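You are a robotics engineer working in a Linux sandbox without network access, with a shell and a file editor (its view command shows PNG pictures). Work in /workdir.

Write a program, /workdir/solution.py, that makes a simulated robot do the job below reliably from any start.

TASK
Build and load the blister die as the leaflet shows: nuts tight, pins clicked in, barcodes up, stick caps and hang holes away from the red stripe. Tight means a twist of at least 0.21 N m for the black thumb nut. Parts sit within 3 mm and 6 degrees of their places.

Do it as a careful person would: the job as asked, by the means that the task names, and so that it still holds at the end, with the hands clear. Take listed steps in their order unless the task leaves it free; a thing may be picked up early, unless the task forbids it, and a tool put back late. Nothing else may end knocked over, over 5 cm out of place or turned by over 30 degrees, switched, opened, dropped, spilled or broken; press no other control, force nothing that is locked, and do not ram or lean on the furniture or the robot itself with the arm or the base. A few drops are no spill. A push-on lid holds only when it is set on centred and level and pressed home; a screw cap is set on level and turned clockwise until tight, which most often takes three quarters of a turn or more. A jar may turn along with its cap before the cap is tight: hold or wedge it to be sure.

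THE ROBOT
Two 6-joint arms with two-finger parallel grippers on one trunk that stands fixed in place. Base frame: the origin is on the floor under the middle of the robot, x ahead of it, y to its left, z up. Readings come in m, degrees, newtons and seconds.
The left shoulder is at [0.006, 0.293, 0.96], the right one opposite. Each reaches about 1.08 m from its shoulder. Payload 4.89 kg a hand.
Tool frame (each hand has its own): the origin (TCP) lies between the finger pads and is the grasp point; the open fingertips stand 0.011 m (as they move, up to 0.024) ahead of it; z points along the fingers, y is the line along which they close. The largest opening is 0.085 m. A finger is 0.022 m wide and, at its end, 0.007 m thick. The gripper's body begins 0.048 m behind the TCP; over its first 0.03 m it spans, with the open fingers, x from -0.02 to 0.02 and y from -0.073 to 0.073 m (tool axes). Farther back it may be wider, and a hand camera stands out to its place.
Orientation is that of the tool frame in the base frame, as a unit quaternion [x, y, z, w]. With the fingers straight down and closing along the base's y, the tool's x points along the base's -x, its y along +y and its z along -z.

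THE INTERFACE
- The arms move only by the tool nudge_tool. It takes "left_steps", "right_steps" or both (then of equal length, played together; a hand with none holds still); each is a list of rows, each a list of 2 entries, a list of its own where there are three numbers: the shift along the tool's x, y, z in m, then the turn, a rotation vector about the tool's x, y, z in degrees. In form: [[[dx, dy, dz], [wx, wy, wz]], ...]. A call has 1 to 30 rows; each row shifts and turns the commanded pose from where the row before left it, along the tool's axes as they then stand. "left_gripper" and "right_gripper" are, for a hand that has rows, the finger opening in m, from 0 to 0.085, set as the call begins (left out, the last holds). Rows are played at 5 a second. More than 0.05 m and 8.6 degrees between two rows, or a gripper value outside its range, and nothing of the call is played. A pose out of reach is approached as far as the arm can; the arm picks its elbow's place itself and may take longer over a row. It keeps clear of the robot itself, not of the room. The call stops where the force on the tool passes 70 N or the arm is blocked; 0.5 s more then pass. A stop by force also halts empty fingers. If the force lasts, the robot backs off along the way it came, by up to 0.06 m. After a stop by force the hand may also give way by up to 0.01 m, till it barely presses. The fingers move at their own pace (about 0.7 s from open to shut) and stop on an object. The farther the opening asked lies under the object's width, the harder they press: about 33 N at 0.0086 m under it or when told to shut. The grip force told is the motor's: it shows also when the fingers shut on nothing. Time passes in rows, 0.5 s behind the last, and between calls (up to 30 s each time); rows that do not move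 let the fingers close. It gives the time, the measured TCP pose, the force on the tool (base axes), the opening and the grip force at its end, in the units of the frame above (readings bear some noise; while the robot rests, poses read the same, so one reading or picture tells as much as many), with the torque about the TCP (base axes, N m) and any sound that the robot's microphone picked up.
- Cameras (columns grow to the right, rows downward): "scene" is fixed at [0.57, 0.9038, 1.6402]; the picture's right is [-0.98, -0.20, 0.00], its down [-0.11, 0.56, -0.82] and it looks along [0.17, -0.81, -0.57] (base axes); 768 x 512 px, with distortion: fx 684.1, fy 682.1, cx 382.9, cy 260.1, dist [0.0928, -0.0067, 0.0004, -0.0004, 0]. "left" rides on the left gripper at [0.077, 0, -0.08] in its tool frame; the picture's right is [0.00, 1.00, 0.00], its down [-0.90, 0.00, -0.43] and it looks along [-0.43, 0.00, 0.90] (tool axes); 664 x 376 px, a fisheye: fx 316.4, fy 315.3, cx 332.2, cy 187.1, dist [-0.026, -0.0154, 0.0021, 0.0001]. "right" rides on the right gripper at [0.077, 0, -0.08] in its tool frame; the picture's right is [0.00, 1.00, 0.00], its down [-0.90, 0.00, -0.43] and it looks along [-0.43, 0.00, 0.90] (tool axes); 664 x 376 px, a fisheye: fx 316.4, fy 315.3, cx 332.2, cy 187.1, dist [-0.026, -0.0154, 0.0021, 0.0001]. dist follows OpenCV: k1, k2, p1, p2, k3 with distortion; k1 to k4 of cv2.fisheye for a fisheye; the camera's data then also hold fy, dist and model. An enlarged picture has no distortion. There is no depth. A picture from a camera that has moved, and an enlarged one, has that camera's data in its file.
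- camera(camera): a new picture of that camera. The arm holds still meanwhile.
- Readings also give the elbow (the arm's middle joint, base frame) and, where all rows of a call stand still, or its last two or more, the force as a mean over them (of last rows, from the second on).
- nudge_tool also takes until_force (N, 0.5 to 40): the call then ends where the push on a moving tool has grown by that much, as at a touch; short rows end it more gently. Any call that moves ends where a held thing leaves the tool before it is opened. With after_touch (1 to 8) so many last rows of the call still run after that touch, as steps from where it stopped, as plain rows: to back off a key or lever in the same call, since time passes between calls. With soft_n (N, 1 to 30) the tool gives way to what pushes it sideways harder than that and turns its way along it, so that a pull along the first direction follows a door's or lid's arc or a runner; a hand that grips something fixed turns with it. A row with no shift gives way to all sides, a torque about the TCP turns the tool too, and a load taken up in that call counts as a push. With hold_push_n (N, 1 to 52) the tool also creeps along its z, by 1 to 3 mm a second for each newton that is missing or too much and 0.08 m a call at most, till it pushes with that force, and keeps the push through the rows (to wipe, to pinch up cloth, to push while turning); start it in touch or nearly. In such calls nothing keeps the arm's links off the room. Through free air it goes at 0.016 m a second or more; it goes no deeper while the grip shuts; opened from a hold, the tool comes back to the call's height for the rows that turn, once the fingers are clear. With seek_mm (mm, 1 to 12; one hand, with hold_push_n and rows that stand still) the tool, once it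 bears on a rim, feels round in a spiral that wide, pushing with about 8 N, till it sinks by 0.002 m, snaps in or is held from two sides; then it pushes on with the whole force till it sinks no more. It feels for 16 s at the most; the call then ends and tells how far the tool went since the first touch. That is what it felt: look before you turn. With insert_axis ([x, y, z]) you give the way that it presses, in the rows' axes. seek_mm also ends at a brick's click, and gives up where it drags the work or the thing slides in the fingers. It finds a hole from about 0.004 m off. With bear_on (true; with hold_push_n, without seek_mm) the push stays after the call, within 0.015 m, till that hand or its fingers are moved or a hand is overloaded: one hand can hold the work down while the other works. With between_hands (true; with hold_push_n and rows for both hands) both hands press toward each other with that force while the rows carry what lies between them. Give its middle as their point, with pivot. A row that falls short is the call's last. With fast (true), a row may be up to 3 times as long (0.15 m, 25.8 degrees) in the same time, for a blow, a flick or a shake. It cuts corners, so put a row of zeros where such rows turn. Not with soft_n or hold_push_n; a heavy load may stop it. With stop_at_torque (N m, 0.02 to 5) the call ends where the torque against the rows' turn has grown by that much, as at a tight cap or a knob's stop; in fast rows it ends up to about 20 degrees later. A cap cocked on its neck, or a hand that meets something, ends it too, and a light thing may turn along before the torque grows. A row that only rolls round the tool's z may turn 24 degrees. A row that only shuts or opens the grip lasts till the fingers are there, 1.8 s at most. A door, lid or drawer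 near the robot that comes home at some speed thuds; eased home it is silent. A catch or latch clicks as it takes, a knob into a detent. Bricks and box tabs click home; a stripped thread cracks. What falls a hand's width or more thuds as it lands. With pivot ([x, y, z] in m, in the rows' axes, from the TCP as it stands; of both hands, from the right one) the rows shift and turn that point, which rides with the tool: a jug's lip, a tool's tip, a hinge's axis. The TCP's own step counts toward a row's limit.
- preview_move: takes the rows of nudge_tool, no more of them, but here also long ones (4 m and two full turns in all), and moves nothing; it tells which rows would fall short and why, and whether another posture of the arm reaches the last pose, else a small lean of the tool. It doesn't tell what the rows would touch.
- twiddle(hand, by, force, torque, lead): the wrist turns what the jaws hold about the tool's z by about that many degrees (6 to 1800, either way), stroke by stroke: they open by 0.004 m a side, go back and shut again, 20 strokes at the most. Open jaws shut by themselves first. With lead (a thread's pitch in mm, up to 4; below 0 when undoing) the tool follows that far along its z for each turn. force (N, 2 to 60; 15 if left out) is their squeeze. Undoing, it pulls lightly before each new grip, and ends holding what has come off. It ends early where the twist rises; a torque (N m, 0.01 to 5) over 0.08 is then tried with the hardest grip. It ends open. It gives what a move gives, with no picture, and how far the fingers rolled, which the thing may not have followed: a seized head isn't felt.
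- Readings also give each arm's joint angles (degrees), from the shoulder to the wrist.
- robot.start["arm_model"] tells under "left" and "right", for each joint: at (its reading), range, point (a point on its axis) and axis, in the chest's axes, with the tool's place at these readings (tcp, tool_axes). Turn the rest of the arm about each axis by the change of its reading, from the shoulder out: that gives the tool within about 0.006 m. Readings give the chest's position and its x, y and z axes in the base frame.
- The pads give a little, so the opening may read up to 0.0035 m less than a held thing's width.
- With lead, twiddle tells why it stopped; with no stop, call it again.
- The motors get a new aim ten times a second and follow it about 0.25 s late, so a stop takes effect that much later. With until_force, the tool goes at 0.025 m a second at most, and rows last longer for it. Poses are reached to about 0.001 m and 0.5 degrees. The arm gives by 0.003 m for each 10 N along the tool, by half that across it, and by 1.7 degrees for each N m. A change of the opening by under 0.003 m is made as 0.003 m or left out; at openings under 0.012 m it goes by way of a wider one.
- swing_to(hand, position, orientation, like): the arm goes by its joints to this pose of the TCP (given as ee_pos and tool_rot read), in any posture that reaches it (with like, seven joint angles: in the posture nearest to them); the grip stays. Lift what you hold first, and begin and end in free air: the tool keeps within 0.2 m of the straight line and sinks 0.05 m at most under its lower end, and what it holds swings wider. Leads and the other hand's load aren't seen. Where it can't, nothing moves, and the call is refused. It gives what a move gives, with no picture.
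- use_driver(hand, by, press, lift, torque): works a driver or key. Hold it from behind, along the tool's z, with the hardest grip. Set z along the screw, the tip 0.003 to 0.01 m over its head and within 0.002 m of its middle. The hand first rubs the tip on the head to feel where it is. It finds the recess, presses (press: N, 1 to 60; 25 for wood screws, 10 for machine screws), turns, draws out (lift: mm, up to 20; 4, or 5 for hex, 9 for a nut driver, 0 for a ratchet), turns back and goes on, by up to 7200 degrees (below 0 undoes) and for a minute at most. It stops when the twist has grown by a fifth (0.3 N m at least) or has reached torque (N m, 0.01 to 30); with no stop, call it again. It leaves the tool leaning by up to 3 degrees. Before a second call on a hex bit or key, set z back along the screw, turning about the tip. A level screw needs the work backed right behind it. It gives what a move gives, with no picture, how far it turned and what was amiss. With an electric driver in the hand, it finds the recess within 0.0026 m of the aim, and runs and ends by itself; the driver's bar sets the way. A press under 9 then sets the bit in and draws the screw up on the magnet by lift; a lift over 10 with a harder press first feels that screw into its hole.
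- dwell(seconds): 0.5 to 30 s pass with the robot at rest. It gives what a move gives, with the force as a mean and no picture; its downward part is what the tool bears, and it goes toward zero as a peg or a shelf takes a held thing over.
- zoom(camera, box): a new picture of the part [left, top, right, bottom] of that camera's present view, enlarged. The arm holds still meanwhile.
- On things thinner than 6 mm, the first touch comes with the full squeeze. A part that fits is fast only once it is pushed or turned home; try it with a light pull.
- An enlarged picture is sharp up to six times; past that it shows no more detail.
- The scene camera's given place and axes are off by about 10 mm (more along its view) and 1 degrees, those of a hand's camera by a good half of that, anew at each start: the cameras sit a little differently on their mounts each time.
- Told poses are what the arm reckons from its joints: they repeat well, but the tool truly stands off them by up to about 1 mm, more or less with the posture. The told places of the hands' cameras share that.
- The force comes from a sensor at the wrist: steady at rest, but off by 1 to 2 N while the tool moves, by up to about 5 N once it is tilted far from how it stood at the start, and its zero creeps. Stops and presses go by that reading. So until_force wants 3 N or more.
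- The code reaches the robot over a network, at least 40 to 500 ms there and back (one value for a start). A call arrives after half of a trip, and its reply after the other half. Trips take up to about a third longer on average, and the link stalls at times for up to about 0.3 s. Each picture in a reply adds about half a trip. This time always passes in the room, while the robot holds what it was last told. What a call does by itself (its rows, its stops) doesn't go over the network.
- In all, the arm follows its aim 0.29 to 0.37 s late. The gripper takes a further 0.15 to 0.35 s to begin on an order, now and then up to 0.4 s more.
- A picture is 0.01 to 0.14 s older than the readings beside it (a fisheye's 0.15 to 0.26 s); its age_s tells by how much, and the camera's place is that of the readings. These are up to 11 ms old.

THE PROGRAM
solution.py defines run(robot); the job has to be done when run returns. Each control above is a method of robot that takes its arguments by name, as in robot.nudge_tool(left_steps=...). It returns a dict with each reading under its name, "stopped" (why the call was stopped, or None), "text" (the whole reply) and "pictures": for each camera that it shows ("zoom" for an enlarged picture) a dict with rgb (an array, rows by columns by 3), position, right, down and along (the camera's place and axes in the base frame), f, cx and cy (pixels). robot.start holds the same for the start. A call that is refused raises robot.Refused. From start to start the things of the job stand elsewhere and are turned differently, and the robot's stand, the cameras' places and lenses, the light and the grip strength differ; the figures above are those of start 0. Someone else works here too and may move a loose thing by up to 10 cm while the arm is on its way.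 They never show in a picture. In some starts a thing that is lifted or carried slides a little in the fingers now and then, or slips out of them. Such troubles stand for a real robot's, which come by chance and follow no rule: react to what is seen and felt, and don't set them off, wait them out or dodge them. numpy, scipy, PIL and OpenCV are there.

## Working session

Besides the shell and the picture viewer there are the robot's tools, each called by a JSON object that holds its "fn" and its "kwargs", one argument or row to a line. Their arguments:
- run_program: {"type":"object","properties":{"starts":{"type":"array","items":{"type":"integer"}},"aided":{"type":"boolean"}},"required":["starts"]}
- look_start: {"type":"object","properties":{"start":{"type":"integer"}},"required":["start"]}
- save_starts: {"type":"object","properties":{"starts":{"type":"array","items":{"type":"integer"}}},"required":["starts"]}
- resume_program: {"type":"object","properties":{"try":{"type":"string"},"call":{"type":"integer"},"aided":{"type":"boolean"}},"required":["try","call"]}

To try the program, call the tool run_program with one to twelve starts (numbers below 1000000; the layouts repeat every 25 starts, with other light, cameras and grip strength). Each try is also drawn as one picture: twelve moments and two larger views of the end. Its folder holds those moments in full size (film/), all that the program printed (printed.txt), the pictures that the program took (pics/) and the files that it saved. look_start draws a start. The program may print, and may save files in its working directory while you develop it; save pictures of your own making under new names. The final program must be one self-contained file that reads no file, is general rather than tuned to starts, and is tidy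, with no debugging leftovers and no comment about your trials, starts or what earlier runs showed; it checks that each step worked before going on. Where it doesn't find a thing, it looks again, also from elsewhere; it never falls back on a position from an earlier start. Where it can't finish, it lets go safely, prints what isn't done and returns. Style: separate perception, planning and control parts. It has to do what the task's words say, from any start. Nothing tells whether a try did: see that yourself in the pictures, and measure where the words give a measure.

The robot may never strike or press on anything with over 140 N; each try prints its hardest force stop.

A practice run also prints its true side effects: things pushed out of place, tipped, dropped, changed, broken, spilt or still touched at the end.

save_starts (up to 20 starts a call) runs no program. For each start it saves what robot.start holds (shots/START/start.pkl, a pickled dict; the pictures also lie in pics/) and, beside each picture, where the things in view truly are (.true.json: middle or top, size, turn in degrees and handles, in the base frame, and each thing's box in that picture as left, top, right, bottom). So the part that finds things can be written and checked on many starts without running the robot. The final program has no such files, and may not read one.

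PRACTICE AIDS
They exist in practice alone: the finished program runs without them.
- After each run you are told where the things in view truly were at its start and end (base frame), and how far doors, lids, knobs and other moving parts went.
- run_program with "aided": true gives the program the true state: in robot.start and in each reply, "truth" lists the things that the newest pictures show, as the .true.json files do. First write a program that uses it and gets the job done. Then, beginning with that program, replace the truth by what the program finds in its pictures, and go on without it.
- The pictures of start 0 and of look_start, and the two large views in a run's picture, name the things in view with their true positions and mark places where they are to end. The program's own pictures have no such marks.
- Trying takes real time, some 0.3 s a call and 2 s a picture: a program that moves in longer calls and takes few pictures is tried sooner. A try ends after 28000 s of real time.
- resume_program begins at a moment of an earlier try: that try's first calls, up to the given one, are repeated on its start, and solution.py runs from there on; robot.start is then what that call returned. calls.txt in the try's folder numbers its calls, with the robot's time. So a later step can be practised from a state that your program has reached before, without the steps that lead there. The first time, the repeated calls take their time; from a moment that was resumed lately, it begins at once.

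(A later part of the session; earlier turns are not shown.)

```bash
cd /workdir/dev; cat src/30_fit.py src/35_parts.py
```

```text
# ----------------------------------------------------------------------------
# Perception: fitting a part's edges to pictures
# ----------------------------------------------------------------------------

@dataclass
class Edges:
    """Points on edges, each with its edge's direction and the way out of the side where `cue` is high."""
    cue: str
    points: np.ndarray
    along: np.ndarray
    outward: np.ndarray

    def only(self, kept):
        return Edges(self.cue, self.points[kept], self.along[kept], self.outward[kept])


def line_edges(cue, a, b, outward, step=2 * MM, trim=1 * MM):
    length = np.linalg.norm(b - a)
    places = np.linspace(trim, length - trim, max(3, int(length / step)))[:, None]
    along = np.tile(unit(b - a), (len(places), 1))
    return Edges(cue, a + places * along, along, np.tile(outward, (len(places), 1)))


def rectangle_edges(cue, middle, size, step=2 * MM, inward=False):
    """A level rectangle with the cue high inside it, or outside if `inward`."""
    x, y = vec(size[0] / 2, 0, 0), vec(0, size[1] / 2, 0)
    return [line_edges(cue, middle + out - side, middle + out + side, unit(out) * (-1 if inward else 1),
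                       min(step, np.linalg.norm(side) / 4))
            for out, side in ((x, y), (-x, y), (y, x), (-y, x))]


def circle_edges(cue, middle, radius, samples=24, inward=False):
    angles = np.arange(samples) * 2 * np.pi / samples
    out = np.stack([np.cos(angles), np.sin(angles), 0 * angles], 1)
    return Edges(cue, middle + radius * out, np.cross(UP, out), -out if inward else out)


def flank_edges(cue, start, end, radius, eye):
    """The two sides of a cylinder round the x axis, as seen from `eye`."""
    middle, half = np.arctan2(eye[2], eye[1]), np.arccos(min(1.0, radius / np.hypot(eye[1], eye[2])))
    sides = [vec(0, np.cos(middle + a), np.sin(middle + a)) for a in (-half, half)]
    return [line_edges(cue, vec(start, 0, 0) + radius * out, vec(end, 0, 0) + radius * out, out) for out in sides]


def band_edges(cue, place, radius, eye, samples=16):
    """The near side of a ring round the x axis, where the cue falls along x."""
    angles = np.arctan2(eye[2], eye[1]) + np.linspace(-1.0, 1.0, samples)
    out = np.stack([0 * angles, np.cos(angles), np.sin(angles)], 1)
    ahead = np.tile(vec(1, 0, 0), (samples, 1))
    return Edges(cue, place * ahead + radius * out, np.cross(ahead, out), ahead)


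def silhouette(cue, corners, eye, step=2 * MM, inward=False):
    """The outline of the convex solid with these corners, as seen from `eye`."""
    middle = corners.mean(0)
    view = unit(middle - eye)
    across = np.linalg.svd(view[None])[2][1:]
    flat = (corners - eye) @ across.T / ((corners - eye) @ view)[:, None]
    ring = corners[cv2.convexHull(flat.astype(np.float32), returnPoints=False)[:, 0]]
    sides = np.roll(ring, -1, 0) - ring
    ends = np.cumsum(np.linalg.norm(np.cross(sides, view), axis=1))
    places = np.arange(step / 2, ends[-1], step)
    side = np.searchsorted(ends, places)
    points = ring[side] + sides[side] * (1 - (ends[side] - places) / np.diff(ends, prepend=0)[side])[:, None]
    along = sides[side] / np.linalg.norm(sides[side], axis=1, keepdims=True)
    outward = np.cross(along, view)
    outward *= np.sign(((points - middle) * outward).sum(1, keepdims=True))
    return Edges(cue, points, along, -outward if inward else outward)


def turned_corners(profile, samples=32):
    """Corners of a solid of revolution about the x axis; `profile` lists (place, radius) in mm."""
    angles = np.arange(samples) * 2 * np.pi / samples
    rings = [np.stack([np.full(samples, place), r * np.cos(angles), r * np.sin(angles)], 1) for place, r in profile]
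    return np.concatenate(rings) * MM


@dataclass
class Matches:
    """Model points with the picture lines on which their edges were found."""
    picture: Picture
    points: np.ndarray
    normals: np.ndarray
    offsets: np.ndarray
    found: np.ndarray

    def misses(self, pose, camera=None):
        """How far, in pixels, the model at `pose` lies from the edges found."""
        pixels = self.picture.project(pose(self.points[self.found]), camera)
        return (pixels * self.normals[self.found]).sum(1) - self.offsets[self.found]


def match_edges(picture, pose, edges, search):
    """Looks across each edge, `search` metres either way, for the steepest fall of its cue."""
    depth = picture.pose.inv(pose.p)[2]
    reach = int(np.clip(search * picture.f / max(depth, 0.05), 3, 80)) + 2
    steps = np.arange(-reach, reach + 1, dtype=float)
    rows = []
    for edge in edges:
        pixels = picture.project(pose(edge.points))
        along = picture.project(pose(edge.points + 1e-4 * edge.along)) - pixels
        along /= np.maximum(np.linalg.norm(along, axis=1, keepdims=True), 1e-9)
        normals = along[:, ::-1] * vec(1, -1)
        out = picture.project(pose(edge.points + 1e-4 * edge.outward)) - pixels
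        normals *= np.where((normals * out).sum(1) < 0, -1, 1)[:, None]
        seen = picture.shows(pixels)
        if not seen.any():
            continue
        pixels, normals, along = pixels[seen], normals[seen], along[seen]
        track = pixels[:, None] + steps[None, :, None] * normals[:, None]
        image, least = picture.cue(edge.cue), CUES[edge.cue][1]
        profile = sum(sample(image, track + side * along[:, None]) for side in (-1.5, 0, 1.5)) / 3
        fall = (profile[:, :-2] - profile[:, 2:]) * picture.shows(track[:, 1:-1])
        best = np.argmax((fall * (1 - 0.5 * (steps[1:-1] / reach) ** 2))[:, 1:-1], 1) + 1
        before, peak, after = (fall[np.arange(len(best)), best + k] for k in (-1, 0, 1))
        shift = np.clip(0.5 * (before - after) / np.minimum(before - 2 * peak + after, -1e-9), -1, 1)
        offsets = (pixels * normals).sum(1) + steps[best + 1] + shift
        rows.append((edge.points[seen], normals, offsets, peak > least / max(1.0, picture.f / 1200)))
    if not rows:
        return Matches(picture, np.zeros((0, 3)), np.zeros((0, 2)), np.zeros(0), np.zeros(0, bool))
    return Matches(picture, *(np.concatenate(column) for column in zip(*rows)))


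def robust_solve(misses, unknowns, scale, prior=None):
    """Gauss-Newton on `misses(x)` that gives little weight to those beyond `scale`."""
    x, step = np.zeros(unknowns), 0.01
    prior = np.diag(1e-3 + (np.zeros(unknowns) if prior is None else np.asarray(prior)))
    base = misses(x)
    slopes = np.stack([(misses(step * e) - base) / step for e in np.eye(unknowns)], 1)
    for width in scale * vec(3, 2, 1.5, 1, 1, 1):
        now = base + slopes @ x
        weighted = slopes / (1 + (now / width) ** 2)[:, None] ** 2
        x = x - np.linalg.solve(weighted.T @ slopes + prior, weighted.T @ now + prior @ x)
    return x


LEVEL = np.eye(6)[[0, 1, 5]]
LEVEL_ANY_HEIGHT = np.eye(6)[[0, 1, 2, 5]]
SHIFT_LEVEL = np.eye(6)[[0, 1]]
IN_THE_GRIP = np.eye(6)[[0, 2, 4]]
ANY_WAY = np.eye(6)


def nudged(pose, change):
    """The pose after a shift (mm) and a turn (degrees) in its own axes."""
    return pose @ Pose(change[:3] * MM, turn(change[3:]))


def fit_edges(pictures, pose, outline, freedom=LEVEL, search=6 * MM, tolerance=0.6 * MM):
    """Moves `pose` within `freedom` till `outline(eye)` lies on the pictures' edges.

    Returns the pose and the share of the visible outline that was found there."""
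    share = 0.0
    for width in np.geomspace(search, 1.0 * MM, 5):
        matches = [match_edges(p, pose, outline(pose.inv(p.pose.p)), width) for p in pictures]
        scales = [m.picture.pose.inv(pose.p)[2] / m.picture.f / MM for m in matches]
        if sum(m.found.sum() for m in matches) < 4 * len(freedom):
            return pose, 0.0

        def misses(x, start=pose):
            moved = nudged(start, x @ freedom)
            return np.concatenate([m.misses(moved) * s for m, s in zip(matches, scales)])

        x = robust_solve(misses, len(freedom), 0.45 * width / MM, np.full(len(freedom), 0.02))
        share = (np.abs(misses(x)) < max(tolerance / MM, 1.7 * max(scales))).sum() / sum(len(m.found) for m in matches)
        pose = nudged(pose, x @ freedom)
    return pose, share


def calibrate(lens, pictures, pose, outline):
    """Finds the camera's true mount from pictures of one level part; returns the part's pose and the misfit."""
    misfit = np.inf
    matches = []
    for picture in pictures:
        place, share = fit_edges([picture], pose, outline, LEVEL, 16 * MM)
        place, share = fit_edges([picture], place, outline, LEVEL_ANY_HEIGHT, 5 * MM)
        if share > 0.6:
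            matches.append(match_edges(picture, place, outline(place.inv(picture.pose.p)), 1.5 * MM))
    if len(matches) < 4:
        return pose, misfit
    for scale in (30.0, 4.0, 1.0, 0.7):
        def misses(x):
            mount, place = nudged(lens.mount, x[:6]), nudged(pose, x[6:] @ LEVEL)
            return np.concatenate([m.misses(place, m.picture.tool @ mount) for m in matches])

        x = robust_solve(misses, 9, scale)
        misfit = float(np.percentile(np.abs(misses(x)), 80))
        lens.mount, pose = nudged(lens.mount, x[:6]), nudged(pose, x[6:] @ LEVEL)
    return pose, misfit


# ----------------------------------------------------------------------------
# Perception: what the die and its parts look like
#
# The die's origin lies on the base plate, midway between the studs; its x axis points away from the red stripe,
# and so does each part's in the finished die. Flat parts have their origin in the middle of the top face, round
# ones on their axis. A pin's x axis runs from the shank to the tip, its origin is at the shoulder.
# ----------------------------------------------------------------------------

STUDS = [mm(0, -104, 0), mm(0, 104, 0)]
NESTS = [mm(0, -35.8, 0), mm(0, 35.8, 0)]
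PIN_HOLES = [mm(81.8, -35.8, 0), mm(81.8, 35.8, 0), mm(45, 0, 0),
             mm(-45, -71.6, 0), mm(-45, 0, 0), mm(-45, 71.6, 0)]
RACK_HOLES = [mm(-155.55, y, 0) for y in range(-90, 91, 36)]

PIN_UPRIGHT = Pose(mm(0, 0, 0), turn(vec(0, -90, 0)))
PIN_HEAD = turned_corners([(0, 5.9), (12.5, 5.9), (18.8, 3.2)])
PIN_SHANK = turned_corners([(-8, 1.6), (-6, 2.7), (0, 2.7)])


def die_outline(eye):
    plate = rectangle_edges("red", mm(5.7, 0, -0.6), mm(180, 236), 5 * MM)
    holes = [circle_edges("light", hole, 3.25 * MM, 12, inward=True) for hole in RACK_HOLES]
    rack = [line_edges("red", mm(-175.5, -109, 0), mm(-175.5, 109, 0), vec(-1, 0, 0), 5 * MM)] * int(eye[0] > -0.17)
    return rectangle_edges("red", mm(-77.5, 0, 0.45), mm(6.4, 119.5)) + plate[:1] + plate[2:] + holes + rack


def board_outline(eye):
    edges = rectangle_edges("red", mm(-79, 0, 0), mm(5.9, 120.2), 4 * MM)
    for nest in NESTS:
        edges += rectangle_edges("red", nest, mm(134.4, 50.7), 4 * MM)
    edges += [circle_edges("light", hole, 4.3 * MM, 16, inward=True) for hole in STUDS]
    return edges + [circle_edges("light", hole, 3.05 * MM, 8, inward=True) for hole in PIN_HOLES]


def riser_outline(eye):
    return ([silhouette("red", box_corners(mm(-75, -12.2, -24), mm(75, 12.2, 0)), eye, 4 * MM)]
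            + [circle_edges("light", mm(x, 0, 0), 4.3 * MM, 20, inward=True) for x in (-55, 0, 55)])


def nut_outline(eye):
    return [circle_edges("light", mm(0, 0, 0), 6.2 * MM, 32), circle_edges("red", mm(0, 0, 0), 13.8 * MM, 32)]


def pin_outline(eye):
    shank = silhouette("red", PIN_SHANK, eye, 1 * MM)
    bare = shank.points[:, 0] < min(-1.0 * MM, -5.9 * MM * eye[0] / np.hypot(eye[1], eye[2]))
    return [silhouette("yellow", PIN_HEAD, eye, 1.7 * MM), silhouette("red", PIN_HEAD, eye, 1.9 * MM),
            shank.only(bare)]


def blister_outline(eye):
    return (rectangle_edges("white", mm(0, 0, 0), mm(134, 50), 4 * MM)
            + rectangle_edges("red", mm(0, 0, 0), mm(134.4, 50.4), 8 * MM))


def stick_outline(eye):
    return (flank_edges("yellow", -19 * MM, 20 * MM, 12.5 * MM, eye)
            + flank_edges("red", 26 * MM, 51 * MM, 11.6 * MM, eye)
            + flank_edges("white", -51 * MM, -39 * MM, 12.3 * MM, eye)
            + [band_edges("yellow", 20.7 * MM, 12.4 * MM, eye), band_edges("light", 24 * MM, 11.8 * MM, eye)])


def card_outline(eye):
    edge = rectangle_edges("white", mm(0, 0, 0), mm(150.5, 58.5), 3 * MM)
    band = rectangle_edges("yellow", mm(50.4, 0, 0), mm(18, 56), 2 * MM)
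    return edge + band[:2]


def standing_pin_outline(eye):
    head = PIN_HEAD @ PIN_UPRIGHT.R.T
    return [silhouette("yellow", head, eye, 1.2 * MM)]


def round_solid(low, high, radius):
    """An upright cylinder, made of three boxes."""
    slat = Solid.of((vec(-0.87 * radius, -radius / 2, low), vec(0.87 * radius, radius / 2, high)))
    return Solid.union(slat.at(Pose.level(0, 0, 0, yaw)) for yaw in (0, 60, 120))


@dataclass(frozen=True)
class Patch:
    """The patch of colour that gives a part away: its middle, length and width in mm, and the way it runs."""
    colour: str
    middle: tuple
    length: float
    width: float
    yaw: float = 0.0


@dataclass(frozen=True, eq=False)
class Kind:
    name: str
    count: int
    outline: object
    solid: Solid
    height: float               # of the origin over the surface that the part lies on
    period: float               # the turn about z after which it is the same; 0 if it is round
    patch: Patch = None
    perch: Solid = None         # the block that it is laid out on, if any
    rolls: bool = False
    small: bool = False
    good: float = 0.62          # the least share of its outline that has to be found


DIE = Kind("base plate", 1, die_outline, Solid.union(
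    [Solid.of((mm(-84.5, -118, -12), mm(96, 118, 0)), (mm(-12, -137, -12), mm(12, 137, -4)),
              (mm(-176, -109.5, -12), mm(-135.5, 109.5, 0)))]
    + [Solid.of((at + mm(-4, -4, 0), at + mm(4, 4, 45)), (at + mm(-59, -4, 0), at + mm(59, 4, 9))) for at in STUDS]),
    12 * MM, 360, Patch("red", (-77.5, 0, 0), 120, 6, 90), good=0.45)
BOARD = Kind("nest board", 1, board_outline, Solid.of(
    (mm(-84, -118, -10), mm(96, -53.8, 0)), (mm(-84, -17.8, -10), mm(96, 17.8, 0)),
    (mm(-84, 53.8, -10), mm(96, 118, 0)), (mm(-84, -118, -10), mm(-60, 118, 0)), (mm(60, -118, -10), mm(96, 118, 0))),
    10 * MM, 360, Patch("red", (-79, 0, 0), 120, 6, 90), perch=Solid.of((mm(-84, -118, -30), mm(96, 118, -10))))
RISER = Kind("riser bar", 2, riser_outline, Solid.of((mm(-75, -12, -24), mm(75, 12, 0))),
             24 * MM, 180, Patch("brown", (0, 0, -6), 150, 30), good=0.68)
CARD = Kind("card", 2, card_outline, Solid.of((mm(-75, -29, -1), mm(75, 29, 0))),
            0.7 * MM, 360, Patch("yellow", (50.4, 0, 0), 58, 18, 90),
            perch=Solid.of((mm(-60, -22, -18.7), mm(60, 22, -0.7))), good=0.7)
BLISTER = Kind("blister", 2, blister_outline, Solid.of(
    (mm(-67, -25, -1), mm(67, 25, 0)), (mm(-58, -17, -31), mm(58, 17, 0))), 31 * MM, 180, good=0.75)
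STICK = Kind("glue stick", 2, stick_outline, Solid.of((mm(-52.5, -12, -12), mm(52.5, 12, 12))),
             12 * MM, 360, Patch("yellow", (-3, 0, 7), 47, 24), rolls=True)
NUT = Kind("thumb nut", 2, nut_outline, round_solid(-16 * MM, 0.0, 14 * MM),
           16 * MM, 0, Patch("yellow", (0, 0, 0), 11, 11), small=True)
PIN = Kind("guide pin", 6, pin_outline, Solid.of(
    (mm(0, -6, -6), mm(13, 6, 6)), (mm(13, -4.5, -4.5), mm(19, 4.5, 4.5)), (mm(-8, -3, -3), mm(0, 3, 3))),
    6 * MM, 360, Patch("yellow", (8.5, 0, 0), 18, 11), rolls=True, small=True)
STANDING_PIN = Kind("standing guide pin", 6, standing_pin_outline, round_solid(0.0, 19 * MM, 6 * MM),
                    0.0, 0, small=True, good=0.5)
LOOSE_KINDS = [BOARD, RISER, CARD, STICK, BLISTER, NUT, PIN]
```

```bash
cd /workdir/dev; cat src/40_find.py src/45_world.py
```

```text
# ----------------------------------------------------------------------------
# Perception: finding parts in a picture
# ----------------------------------------------------------------------------

# Each colour: its masks from the red and yellow cues, a loose one and a strict one.
COLOURS = {
    "red": lambda red, yellow: [red > 0.26],
    "brown": lambda red, yellow: [(red > least) & (red < 0.3) & (yellow < most)
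                                  for least, most in ((0.05, 0.16), (0.08, 0.23))],
    "yellow": lambda red, yellow: [(yellow > least) & (red < 0.24) for least in (0.17, 0.32)],
}


def colour_patches(picture, colour):
    """The pixels of each patch of one colour."""
    key = colour + " patches"
    if key not in picture.cache:
        picture.cache[key] = []
        for mask in COLOURS[colour](picture.cue("red"), picture.cue("yellow")):
            labels, _ = ndimage.label(cv2.morphologyEx(mask.astype(np.uint8), cv2.MORPH_CLOSE, np.ones((3, 3))))
            for label, box in enumerate(ndimage.find_objects(labels), 1):
                pixels = np.argwhere(labels[box] == label)[:, ::-1] + (box[1].start, box[0].start)
                if len(pixels) > 20:
                    picture.cache[key].append(pixels[::1 + len(pixels) // 2000])
    return picture.cache[key]


def patch_guesses(picture, kind, z):
    """For each patch that may be the kind's, the poses at height `z` that would put it there."""
    patch = kind.patch
    for pixels in colour_patches(picture, patch.colour):
        points = picture.on_plane(pixels, z + patch.middle[2] * MM)
        spread, axes = np.linalg.eigh(np.cov(points[:, :2].T))
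        width, length = np.sqrt(12 * np.maximum(spread, 0)) / MM
        if 0.5 < length / patch.length < 1.6 and 0.5 < width / patch.width < 1.8:
            yaws = {0: [0], 180: [0], 360: [0, 180]}[kind.period] + ([60, 120, 240, 300] if kind is PIN else [])
            unseen = (patch.length - length) / 2 * MM * vec(*axes[:, 1], 0)
            middles = points.mean(0) + np.outer([0, -1, 1] if patch.length - length > 12 else [0], unseen)
            yield [Pose(middle, spin(bearing(axes[:, 1]) - patch.yaw + yaw)) @ Pose.level(*-mm(*patch.middle))
                   for middle in middles for yaw in yaws]


def rectangle_guesses(picture, kind, z, cell=2 * MM, half=170):
    """Places where a pale rectangle of the kind's size may lie, from a top view that is turned step by step."""
    middle = picture.on_plane(picture.centre + vec(0, -60), z)
    a, b = np.rint(kind.solid.halves[0, :2] / cell).astype(int)
    grid = np.stack([*np.mgrid[-half:half, -half:half], np.zeros((2 * half, 2 * half))], -1) * cell
    pixels = picture.project(middle + grid)
    view = sample(cv2.blur(picture.cue("white"), (3, 3)), pixels)
    peaks = []
    for yaw in range(0, 180, 3):
        turned = cv2.warpAffine(view, cv2.getRotationMatrix2D((half, half), -yaw, 1), view.shape)
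        rise = [np.tanh(12 * np.gradient(turned, axis=axis)) for axis in (0, 1)]
        ends, sides = cv2.blur(rise[0], (2 * b, 1)), cv2.blur(rise[1], (1, 2 * a))
        edges = np.stack([np.roll(ends, a, 0), -np.roll(ends, -a, 0), np.roll(sides, b, 1), -np.roll(sides, -b, 1)])
        score = edges.mean(0) + 0.5 * edges.min(0)
        for i, j in np.argwhere((score > 0.55) & (score == cv2.dilate(score, np.ones((15, 15))))):
            peaks.append((score[i, j], Pose(middle, spin(yaw)) @ Pose.level(*grid[i, j])))
    kept = []
    for _, pose in sorted(peaks, key=lambda peak: -peak[0]):
        if all(pose.gap(other)[0] > 30 * MM for other in kept):
            kept.append(pose)
    return [[pose] for pose in kept[:6]]


@dataclass
class Fit:
    pose: Pose
    share: float                # of the outline in sight, how much was found
    sight: float                # of the whole outline, how much is in sight

    @property
    def merit(self):
        return self.share * min(1.0, self.sight / 0.55)


def uncovered(outline, cover):
    """An outline without what `cover`, given in the part's frame, hides of it."""
    return lambda eye: [edges.only(~cover.hides(edges.points, eye)) for edges in outline(eye)]


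def in_sight(picture, kind, pose, cover=Solid.of()):
    """The share of a part's outline that lies in the picture and is hidden neither by the hand nor by `cover`."""
    points = pose(np.concatenate([edges.points for edges in kind.outline(pose.inv(picture.pose.p))]))
    return (picture.shows(picture.project(points)) & ~cover.hides(points, picture.pose.p)).mean()


def fit_part(picture, kind, pose, search, freedom=LEVEL, cover=Solid.of()):
    """Fits a part near `pose`."""
    if kind.period == 0:
        freedom = freedom[freedom[:, 5] == 0]
    pose, share = fit_edges([picture], pose, uncovered(kind.outline, cover.at(pose.inv)), freedom, search)
    return Fit(pose, share, in_sight(picture, kind, pose, cover))


def find_parts(picture, kind, z, allowed):
    """The fits of all parts of a kind that lie level at height `z` and at `allowed` places."""
    found = []
    for guesses in (patch_guesses if kind.patch else rectangle_guesses)(picture, kind, z):
        guesses = [guess for guess in guesses if allowed(guess)]
        if guesses and all(fit.pose.gap(guess)[0] > 7 * MM for fit in found for guess in guesses):
            fits = [fit_part(picture, kind, guess, (3 if kind.small else 8) * MM) for guess in guesses]
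            best = max(fits, key=lambda fit: fit.merit)
            if best.merit > kind.good:
                found.append(best)
    return found


def find_die(picture):
    """The base plate's rough pose in a picture from a camera that isn't calibrated yet, or None."""
    best, least = None, 0.6
    for guesses in patch_guesses(picture, DIE, TABLE + DIE.height):
        for guess in guesses:
            pose, _ = fit_edges([picture], guess, DIE.outline, LEVEL, 16 * MM)
            merit = fit_part(picture, DIE, pose, 5 * MM, LEVEL_ANY_HEIGHT).merit
            if merit > least:
                best, least = pose, merit
    return best

# ----------------------------------------------------------------------------
# Perception: what is known about the table
# ----------------------------------------------------------------------------

@dataclass(eq=False)
class Part:
    kind: Kind
    pose: Pose
    grain: float = 0.0          # the size of a pixel in the sharpest look at it
    state: str = "loose"        # or "held" or "home"
    failed: list = field(default_factory=list)      # the grips that were tried on it in vain

    @property
    def solid(self):
        return self.kind.solid.at(self.pose)


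class World:
    """The die, the fixed things round it and the parts seen so far."""
    WORK_AREA = (mm(-240, -640, -100), mm(235, 540, 100))
    TABLE_TOP = (mm(-240, -800, -70), mm(700, 800, -12))

    def __init__(self, die):
        self.die, self.parts, self.lost = die, [], {}
        self.table = Solid.of(self.TABLE_TOP).at(die)
        self.fixtures = [DIE.solid.at(die)]
        self.backdrop = self.walls([170 * MM], [0.0], 600 * MM)

    def standing(self, without=None):
        """All that stands on the table."""
        parts = [part.solid for part in self.parts if part is not without and part.state != "held"]
        return Solid.union([*self.fixtures, *parts])

    def obstacles(self, without=None):
        return Solid.union([self.backdrop, self.standing(without)])

    def room(self):
        return Solid.union([self.table, self.obstacles()])

    def loose(self, kind):
        return [part for part in self.parts if part.kind is kind and part.state == "loose"]

    def missing(self, kind):
        kinds = (PIN, STANDING_PIN) if kind is PIN else (kind,)
        return kind.count - sum(part.kind in kinds for part in self.parts)

    def forget(self, part):
        self.parts = [other for other in self.parts if other is not part]
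        self.lost[PIN if part.kind is STANDING_PIN else part.kind] = part.pose.p

    def refit(self, picture, part, freedom=LEVEL):
        """Fits a part near where it was last seen; a pin may turn out to lie the other way round."""
        opaque = [other.solid for other in self.parts
                  if other is not part and other.state != "held" and other.kind is not BLISTER]
        cover = Solid.union(self.fixtures + opaque).near(part.pose.p, 0.2)
        guesses = [part.pose] + [part.pose @ Pose.level(17 * MM, 0, 0, 180)] * (part.kind is PIN)
        search = (4 if part.kind.small else 6) * MM
        fits = [fit_part(picture, part.kind, guess, search, freedom, cover) for guess in guesses]
        return max(fits, key=lambda fit: fit.merit)

    @staticmethod
    def grain(picture, pose):
        """The size of a pixel on the table at that place, as far as it shows detail."""
        line = picture.pose.p - pose.p
        return np.linalg.norm(line) / picture.f / unit(line)[2]

    def observe(self, picture):
        """Brings the loose parts up to date with a picture."""
        for kind in LOOSE_KINDS:
            for part in self.loose(kind):
                self.follow(picture, part)
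        for kind in LOOSE_KINDS:
            fits = [fit for z in self.heights(kind)
                    for fit in find_parts(picture, kind, z, lambda guess: self.may_lie(picture, kind, guess))]
            for fit in sorted(fits, key=lambda fit: -fit.merit):
                if self.may_lie(picture, kind, fit.pose):
                    self.add(Part(kind, fit.pose, self.grain(picture, fit.pose)))

    @staticmethod
    def heights(kind):
        perched = [TABLE - (kind.perch.middles - kind.perch.halves)[0, 2]] if kind.perch else []
        return perched + [TABLE + kind.height]

    def may_lie(self, picture, kind, pose):
        middle = pose(kind.solid.middles[0] * vec(1, 1, 0))
        if Solid.of(self.WORK_AREA).at(self.die).distance(middle) > 0 or self.grain(picture, pose) > 1.6 * MM:
            return False
        if kind.small and (self.standing().hides(middle, picture.pose.p) or in_sight(picture, kind, pose) < 0.95):
            return False
        if any(part.solid.grown(mm(0, 0, 30)).clearance(kind.solid.at(pose)) < -4 * MM for part in self.loose(kind)):
            return False
        others = Solid.union([DIE.solid.at(self.die), *(part.solid for part in self.parts
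                                                        if kind.small or not part.kind.small)])
        return kind.solid.at(pose).clearance(others) > -4 * MM

    def add(self, part):
        """Takes in a newly seen part; small ones that it covers were a mistake."""
        self.parts = [other for other in self.parts
                      if other.state != "loose" or other.solid.clearance(part.solid) > -4 * MM] + [part]
        if part.kind.perch and part.pose.p[2] > TABLE + part.kind.height + 10 * MM:
            if Solid.union(self.fixtures).distance(part.pose.raised(-14 * MM).p) > 0:
                self.fixtures.append(part.kind.perch.at(part.pose))

    def follow(self, picture, part):
        """Refines a part that the picture shows well, or forgets it if it is no longer there."""
        kind, grain = part.kind, self.grain(picture, part.pose)
        if grain > 1.2 * MM or in_sight(picture, kind, part.pose) < (0.98 if kind.small else 0.7):
            return
        fit = self.refit(picture, part)
        if fit.sight < 0.7:
            return
        if fit.share > kind.good:
            if grain < 1.3 * part.grain or fit.pose.gap(part.pose)[0] > 4 * grain + 2 * MM:
                part.pose, part.grain = fit.pose, grain
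        elif grain < 1.3 * part.grain or fit.share < 0.4:
            self.forget(part)

    def map_backdrop(self, pictures):
        """Marks what stands behind the parts: in each strip, all beyond the farthest bit of bare mat."""
        ahead, across = np.arange(100, 340, 4) * MM, np.arange(-520, 520, 10) * MM
        grid = self.die(np.stack([*np.meshgrid(ahead, across), np.full((len(across), len(ahead)), -12 * MM)], -1))
        free = np.zeros(grid.shape[:2], bool)
        for picture in pictures:
            pixels = picture.project(grid)
            green = picture.shows(pixels) & (sample(picture.cue("red"), pixels) < -0.06)
            free |= ndimage.binary_opening(green, np.ones((2, 3)))
        for part in self.parts:
            free |= part.solid.distance(grid * vec(1, 1, 0) + UP * part.pose.p[2]) < 15 * MM
        feet = np.where(free, ahead, ahead[0]).max(1).reshape(-1, 4).min(1)
        self.backdrop = self.walls(feet, across.reshape(-1, 4).mean(1), 40 * MM)

    def walls(self, feet, places, width):
        """Strips of wall that lean back from these places on the table."""
        wall = Solid.of((vec(0, -width / 2, 0), vec(0.2, width / 2, 0.3)))
        return Solid.union(wall.at(self.die @ Pose(vec(foot, y, -DIE.height), turn(vec(0, 18, 0))))
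                           for foot, y in zip(feet, places))
```

```bash
cd /workdir/dev; cat src/50_kin.py src/55_grips.py src/57_relay.py src/60_paths.py
```

```text
# ----------------------------------------------------------------------------
# Planning: reach
# ----------------------------------------------------------------------------

class Reach:
    """Closed-form reach of one arm."""
    STRETCH, FOLD, ROLL_LIMIT, WRIST_BEND = 0.817, 0.25, 175.0, 0.42
    WRIST_ASIDE, WRIST_AHEAD, TOOL_LENGTH = 0.134, 0.100, 0.242
    HOUSINGS = Solid.of((mm(-160, -42, -42), mm(50, 42, 42)), (mm(-145, -60, -45), mm(-55, 190, 45)))

    def __init__(self, start, side):
        self.sign = 1.0 if side == "right" else -1.0
        self.base = np.array(start["arm_model"][side]["point"][0]) + start["chest position"]

    def wrist(self, tool):
        """The wrist's middle, the direction of the link that leads to it, and the arm's bearing."""
        middle = tool.p - self.TOOL_LENGTH * tool.R[:, 2]
        aside = np.degrees(np.arcsin(min(1.0, self.WRIST_ASIDE / np.hypot(*(middle - self.base)[:2]))))
        swing = bearing(middle - self.base) - self.sign * aside
        return middle, unit(cross(tool.R[:, 2], heading(swing + 90))), swing

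    def solve(self, tool):
        """Shoulder-to-forearm-end distance, the wrist's roll (counter-clockwise from above), the arm's bearing."""
        middle, link, swing = self.wrist(tool)
        line, ahead = middle - self.WRIST_AHEAD * link - self.base, -tool.R[:, 0]
        roll = np.degrees(np.arctan2(cross(ahead, link) @ tool.R[:, 2], link @ ahead))
        return np.hypot(line @ heading(swing), line[2]), roll, swing

    def with_wrist(self, body, tool):
        """A body that rides with the tool, set at that pose; with the wrist's housings if they come low."""
        if tool.lean < 35:
            return body.at(tool)
        middle, link, swing = self.wrist(tool)
        inward = -self.sign * heading(swing + 90)
        housings = self.HOUSINGS.at(Pose(middle, np.stack([link, inward, cross(link, inward)], 1)))
        return Solid.union([body.at(tool), housings])

    def margin(self, tool):
        """How far the pose lies inside the arm's reach; negative outside it, past the wrist's stop or straight."""
        stretch, roll, swing = self.solve(tool)
        bend = np.linalg.norm(cross(tool.R[:, 2], heading(swing + 90)))
        return min(self.STRETCH - stretch, stretch - self.FOLD, (self.ROLL_LIMIT - abs(roll)) * 2 * MM,
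                   (bend - self.WRIST_BEND) * 0.2)

    def split(self, tool):
        """An orientation as a lean from straight down and a yaw that doesn't wrap at the wrist's stop."""
        axis = tool.R[:, 2]
        hinge = cross(-UP, axis)
        lean = hinge / max(np.linalg.norm(hinge), 1e-9) * np.degrees(np.arctan2(np.linalg.norm(hinge), -axis[2]))
        yaw = bearing((turn(-lean) @ tool.R @ HAND_DOWN)[:, 0])
        _, roll, swing = self.solve(tool)
        return lean, swing + roll + wrap(yaw - swing - roll)

    def line(self, start, end, shift, angle):
        """Poses along a straight move in steps of at most this size, turning the way round that the wrist allows."""
        (lean0, yaw0), (lean1, yaw1) = self.split(start), self.split(end)
        least = max(start.gap(end)[0] / shift, np.hypot(np.linalg.norm(lean1 - lean0), yaw1 - yaw0) / angle)
        for steps in count(int(least) + 1):
            poses = [Pose(start.p + t * (end.p - start.p),
                          turn(lean0 + t * (lean1 - lean0)) @ spin(yaw0 + t * (yaw1 - yaw0)) @ HAND_DOWN)
                     for t in np.arange(1, steps + 1) / steps]
            if all(a.gap(b)[1] <= angle for a, b in zip([start] + poses, poses)):
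                return poses

# ----------------------------------------------------------------------------
# Planning: grips
# ----------------------------------------------------------------------------

PLAY = 6 * MM                   # how much wider than a part the fingers stand before they shut and after they let go
HOVER = 60 * MM                 # how high over a grip the hand looks, and how far it then moves straight down and up
LAST_LOOK = 25 * MM             # the height of its last look on the way down
CAMERA = mm(77, 0, -80)


@dataclass(frozen=True, eq=False)
class Grip:
    tool: Pose                  # in the part's frame
    width: float                # of the part between the pads
    shut: float                 # the opening asked for while it is held
    cost: float
    exact: bool = True          # otherwise it only serves to lay the part somewhere else
    grounded: bool = False      # whether the fingertips go down till they touch what the part lies on


def pinch(point, depth, width, yaw, tilt):
    """The tool pose whose pads are centred on a level line through `point` and reach `depth` below it."""
    side, slope = np.sign(tilt), np.radians(abs(tilt))
    chord = min(0.022 / np.cos(slope), depth / max(np.sin(slope) * np.cos(slope), 1e-9))
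    top = vec(0.011 * side, 0, fingertip(width) - depth / np.cos(slope))
    on_pad = top + chord / 2 * vec(-side * np.cos(slope), 0, np.sin(slope))
    return hand_pose(point, yaw, tilt) @ Pose(-on_pad, np.eye(3))


def pinches(width, squeeze, points, depths, yaws, tilts, **traits):
    """Grips in all combinations; lengths are in mm, and each table maps its choices to their costs."""
    return [Grip(pinch(mm(*point), depth * MM, width * MM, yaw, tilt), width * MM, (width - squeeze) * MM,
                 points[point] + depths[depth] + yaws[yaw] + tilts[tilt], **traits)
            for point, depth, yaw, tilt in product(points, depths, yaws, tilts)]


def pin_grips():
    """Grips that leave most of a pin's shank free, then those at any skew that get it away from a wall."""
    grips, depth = [], {5.9: 0}
    for grip in pinches(11.8, 11, {(0, 0, 0): 0}, depth, {180: 0}, {12: 0.2, 16: 0, 20: 0.2, 24: 0.8}, grounded=True):
        start = Solid.of(*hand_boxes(grip.width)[:1]).at(grip.tool).corners[:, 0].min()
        grips.append(replace(grip, tool=grip.tool.shifted(vec(-2.5 * MM - start, 0, 0))))
    corners = np.concatenate([PIN_HEAD, PIN_SHANK]) / MM
    for yaw in range(0, 360, 15):
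        ahead, across = heading(yaw), heading(yaw + 90)
        low, high = (corners @ across).min(), (corners @ across).max()
        skew = abs(wrap(yaw, 180))
        middle = (low + high) / 2 * across + 5.4 * ahead[0] * ahead
        points = {tuple(middle + shift * ahead): 1 + abs(shift) / 4 + (2.5 if 0 < skew < 90 else skew / 60)
                  for shift in (0, -3, 3, -5.5, 5.5) + ((-8, 8) if skew < 50 else ())}
        grips += pinches(high - low, high - low - 0.8, points, depth, {yaw: 0}, SLANTS, exact=False, grounded=True)
    return grips


EITHER_WAY = {0: 0, 180: 0}
SLANTS = {tilt: abs(tilt) / 20 for tilt in (0, 10, -10, 20, -20, 28, -30, -40)}
GRIPS = {
    RISER: pinches(24, 12, {(0, 0, -12): 0, (-20, 0, -12): 1.5, (20, 0, -12): 1.5}, {7: 0, -2: 2}, EITHER_WAY, SLANTS),
    BOARD: pinches(35.6, 12, {(7, 0, -5): 0}, {3.5: 0}, EITHER_WAY, SLANTS),
    NUT: pinches(28, 12, {(0, 0, -8): 0, (0, 0, -2): 2}, {4.5: 0}, {0: 0}, SLANTS),
    PIN: pin_grips(),
    STANDING_PIN: pinches(11.8, 11, {(0, 0, 8): 0}, {5: 0}, {0: 0}, SLANTS),
    STICK: pinches(24, 4, {(0, 0, 0): 0}, {3.5: 0}, EITHER_WAY, SLANTS),
    BLISTER: pinches(50, 4, {(0, 0, -0.5): 0, (-15, 0, -0.5): 1, (15, 0, -0.5): 1}, {4: 0}, EITHER_WAY, SLANTS),
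    CARD: pinches(58, 2.5, {(0, 0, -0.3): 0, (-15, 0, -0.3): 1, (15, 0, -0.3): 1}, {4: 0}, EITHER_WAY, SLANTS),
}


def likenesses(kind, pose):
    """The poses at which a part looks as it does at `pose`, each with the cost of handling it that way."""
    if kind is STICK:
        return [(pose @ Pose(vec(0, 0, 0), turn(vec(roll, 0, 0))), abs(roll) / 14) for roll in (0, 10, -10, 20, -20)]
    upright = kind.period == 0 or abs(pose.R[2, 0]) > 0.9
    return [(Pose(pose.p, spin(yaw) @ pose.R), 0.0) for yaw in range(0, 360, 12 if upright else kind.period)]


@dataclass(frozen=True, eq=False)
class Stance:
    """A grip on a part that stands at `pose`."""
    grip: Grip
    pose: Pose
    cost: float

    @property
    def tool(self):
        return self.pose @ self.grip.tool


class Site:
    """A place of a part, with the ways in which one arm can hold it there."""

    def __init__(self, reach, world, kind, pose, without=None, exact=False):
        self.reach, self.kind, self.pose = reach, kind, pose
        self.table, self.obstacles = world.table, world.obstacles(without).near(pose.p, 0.5)
        self.grips = sorted((grip for grip in GRIPS[kind] if grip.exact or not exact), key=lambda grip: grip.cost)
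        self.poses, self.known = likenesses(kind, pose), {}

    def stance(self, grip):
        """The cheapest stance with this grip, or None."""
        if grip not in self.known:
            self.known[grip] = next(self.stances(grip), None)
        return self.known[grip]

    def stances(self, grip):
        """The stances with this grip from which the hand can rise, the cheapest first."""
        hand, clear = Solid.of(*hand_boxes(grip.width + PLAY)), []
        for stance in sorted(self.within_reach(grip), key=lambda stance: stance.cost):
            while clear and clear[0].cost <= stance.cost:
                yield clear.pop(0)
            gap = self.gap(hand, stance)
            if gap > 0.8 * MM:
                blind = self.obstacles.hides(stance.pose.p + UP * 4 * MM, stance.tool.raised(LAST_LOOK)(CAMERA))
                clear.append(replace(stance, cost=stance.cost + max(0.0, 2 - gap / (3 * MM)) + 1.5 * blind))
                clear.sort(key=lambda stance: stance.cost)
        yield from clear

    def within_reach(self, grip):
        for pose, cost in self.poses:
            tool = pose @ grip.tool
            margin = min(self.reach.margin(tool), self.reach.margin(tool.raised(HOVER)))
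            if margin > 3 * MM:
                roll = abs(self.reach.solve(tool)[1])
                yield Stance(grip, pose, cost + roll / 180 + max(0.0, 1 - margin / (25 * MM)))

    def gap(self, hand, stance):
        """The least gap to other things on the way up from a stance; 0 if the table is in the way."""
        hand, gap = self.reach.with_wrist(hand, stance.tool.raised(stance.grip.grounded * MM)), 1.0
        if hand.clearance(self.table) < 0.8 * MM:
            return 0.0
        for rise in (0, HOVER / 3, HOVER):
            if gap > 0:
                gap = min(gap, hand.at(Pose(UP * rise, np.eye(3))).clearance(self.obstacles))
        return gap


@dataclass(frozen=True, eq=False)
class Transfer:
    """One arm takes a part at one site and sets it down at another."""
    pick: Stance
    place: Stance
    cost: float


def plan_transfer(source, target, failed=()):
    """The cheapest transfer between two sites of one arm, or None; grips that have failed cost more."""
    best = None
    for grip in target.grips:
        if best and grip.cost >= best.cost:
            break
        first, second = sorted((source, target), key=lambda site: grip not in site.known)
        if first.stance(grip) and second.stance(grip):
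            pick, place = source.stance(grip), target.stance(grip)
            transfer = Transfer(pick, place, grip.cost + pick.cost + place.cost + failed.count(grip))
            if not best or transfer.cost < best.cost:
                best = transfer
    return best

# ----------------------------------------------------------------------------
# Planning: handing a part on by way of the table
# ----------------------------------------------------------------------------

def free_places(world, part):
    """Poses on the bare table for a part, the handiest first."""
    kind, obstacles = part.kind, world.obstacles(part)
    side = np.sign(world.die.inv(part.pose.p)[1])
    spots = [mm(x, y, 0) for x in range(-200, 120, 25) for y in range(-500, 501, 25)]
    spots.sort(key=lambda spot: np.linalg.norm(spot - mm(-150, 200 * side, 0)))
    yaws = sorted(range(-180, 180, 30), key=abs) if kind.period else [0]
    on_table = world.table.grown(mm(-30, -150, 100))
    for spot in spots:
        middle = world.die(spot) * vec(1, 1, 0) + UP * (TABLE + kind.height)
        if obstacles.distance(middle) > 30 * MM and on_table.distance(middle) < -min(kind.solid.halves[0, 0], 0.03):
            for pose in (Pose(middle, world.die.R @ spin(yaw)) for yaw in yaws if -90 <= yaw < 90 or kind.period > 180):
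                if kind.solid.at(pose).clearance(obstacles) > 12 * MM:
                    yield pose


def plan_relay(reaches, world, part, targets, tries=150):
    """Which arm takes the part to a place from which the first arm can get it to a target, and that site; or None."""
    sources = [Site(reach, world, part.kind, part.pose, part) for reach in reaches]
    able = [source for source in sources if any(source.stance(grip) for grip in source.grips)]
    plans = []
    for pose in islice(free_places(world, part), tries if able else 0):
        stops = {reach: Site(reach, world, part.kind, pose, part) for reach in reaches}
        onward = next(filter(None, (plan_transfer(stops[reaches[0]], target) for target in targets)), None)
        for source in able if onward else []:
            if transfer := plan_transfer(source, stops[source.reach], part.failed):
                plans.append((transfer.cost + onward.cost, stops[source.reach]))
        if len(plans) >= 12:
            break
    return min(plans, key=lambda plan: plan[0])[1] if plans else None


def plan_errand(reaches, world, kind, targets):
    """Which part of a kind to take next and where to: one of the targets, or a stop on the way. None if none can go.

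    The easiest goes first, but for pins beside the rack, which get hard to reach as it fills."""
    direct = {}
    for part in world.loose(kind):
        source = Site(reaches[0], world, kind, part.pose, part)
        transfers = ((plan_transfer(source, target, part.failed), target) for target in targets)
        direct[part] = next(((transfer.cost, target) for transfer, target in transfers if transfer), (np.inf, None))

    def rank(part):
        from_rack = np.linalg.norm(world.die(RACK_HOLES) - part.pose.p, axis=1).min()
        return not (kind is PIN and from_rack < 90 * MM), direct[part][0]

    for part in sorted(direct, key=rank):
        if target := direct[part][1] or plan_relay(reaches, world, part, targets):
            return part, target
    return None

# ----------------------------------------------------------------------------
# Planning: views and routes
# ----------------------------------------------------------------------------

CRUISE = TABLE + 95 * MM        # nothing of the hand or its load comes lower than this on a longer move


def view_of(reach, lens, world, target, yaw, slant, distance):
    """A tool pose from which the camera faces `target`, leaning outward as far as the reach needs; or None."""
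    hinge = np.cross(-UP, unit((target - reach.base) * vec(1, 1, 0)))
    hand = Solid.of(*hand_boxes(0.085))
    for lean in range(0, 60, 5):
        tool = Pose(vec(0, 0, 0), turn(hinge * lean) @ hand_pose(target, yaw, slant).R)
        tool = tool.shifted(target - (tool @ lens.mount)(UP * distance))
        if (reach.margin(tool) > 10 * MM and hand.at(tool).corners[:, 2].min() > CRUISE - 10 * MM
                and hand.at(tool).clearance(world.backdrop) > 15 * MM):
            return tool
    return None


def line_is_clear(reach, body, room, start, end, gap):
    """Whether a straight move stays within reach and keeps `gap` from the room, or what its ends leave of it."""
    gap = min(gap, *(reach.with_wrist(body, pose).clearance(room) - 2 * MM for pose in (start, end)))
    margin = min(0.0, reach.margin(start), reach.margin(end)) - 1 * MM
    return all(reach.margin(pose) > margin and reach.with_wrist(body, pose).clearance(room) > gap
               for pose in reach.line(start, end, 20 * MM, 6.0))


def routes(reach, body, room, start, end):
    """Lists of waypoints that take `body`, given in the tool frame, from start to end by a clear way."""
    distance, angle = start.gap(end)
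    if distance < 50 * MM and angle < 30 and line_is_clear(reach, body, room, start, end, 10 * MM):
        yield [end]
    for lift, pull in sorted(product((0, 0.03, 0.07, 0.12), (0, 0.03, 0.07, 0.15)), key=sum):
        ups = [pose.raised(max(0.0, CRUISE - body.at(pose).corners[:, 2].min()) + lift) for pose in (start, end)]
        ins = [pose.shifted(pull * unit((reach.base - pose.p) * vec(1, 1, 0))) for pose in ups]
        lowest = min(body.at(pose).corners[:, 2].min() for pose in reach.line(*ins, 40 * MM, 10.0))
        waypoints = [start, *ins, end]
        if (lowest > CRUISE - 10 * MM and min(reach.margin(pose) for pose in ins) > 0
                and all(line_is_clear(reach, body, room, a, b, 15 * MM) for a, b in zip(waypoints, waypoints[1:]))):
            yield waypoints[1:]
```

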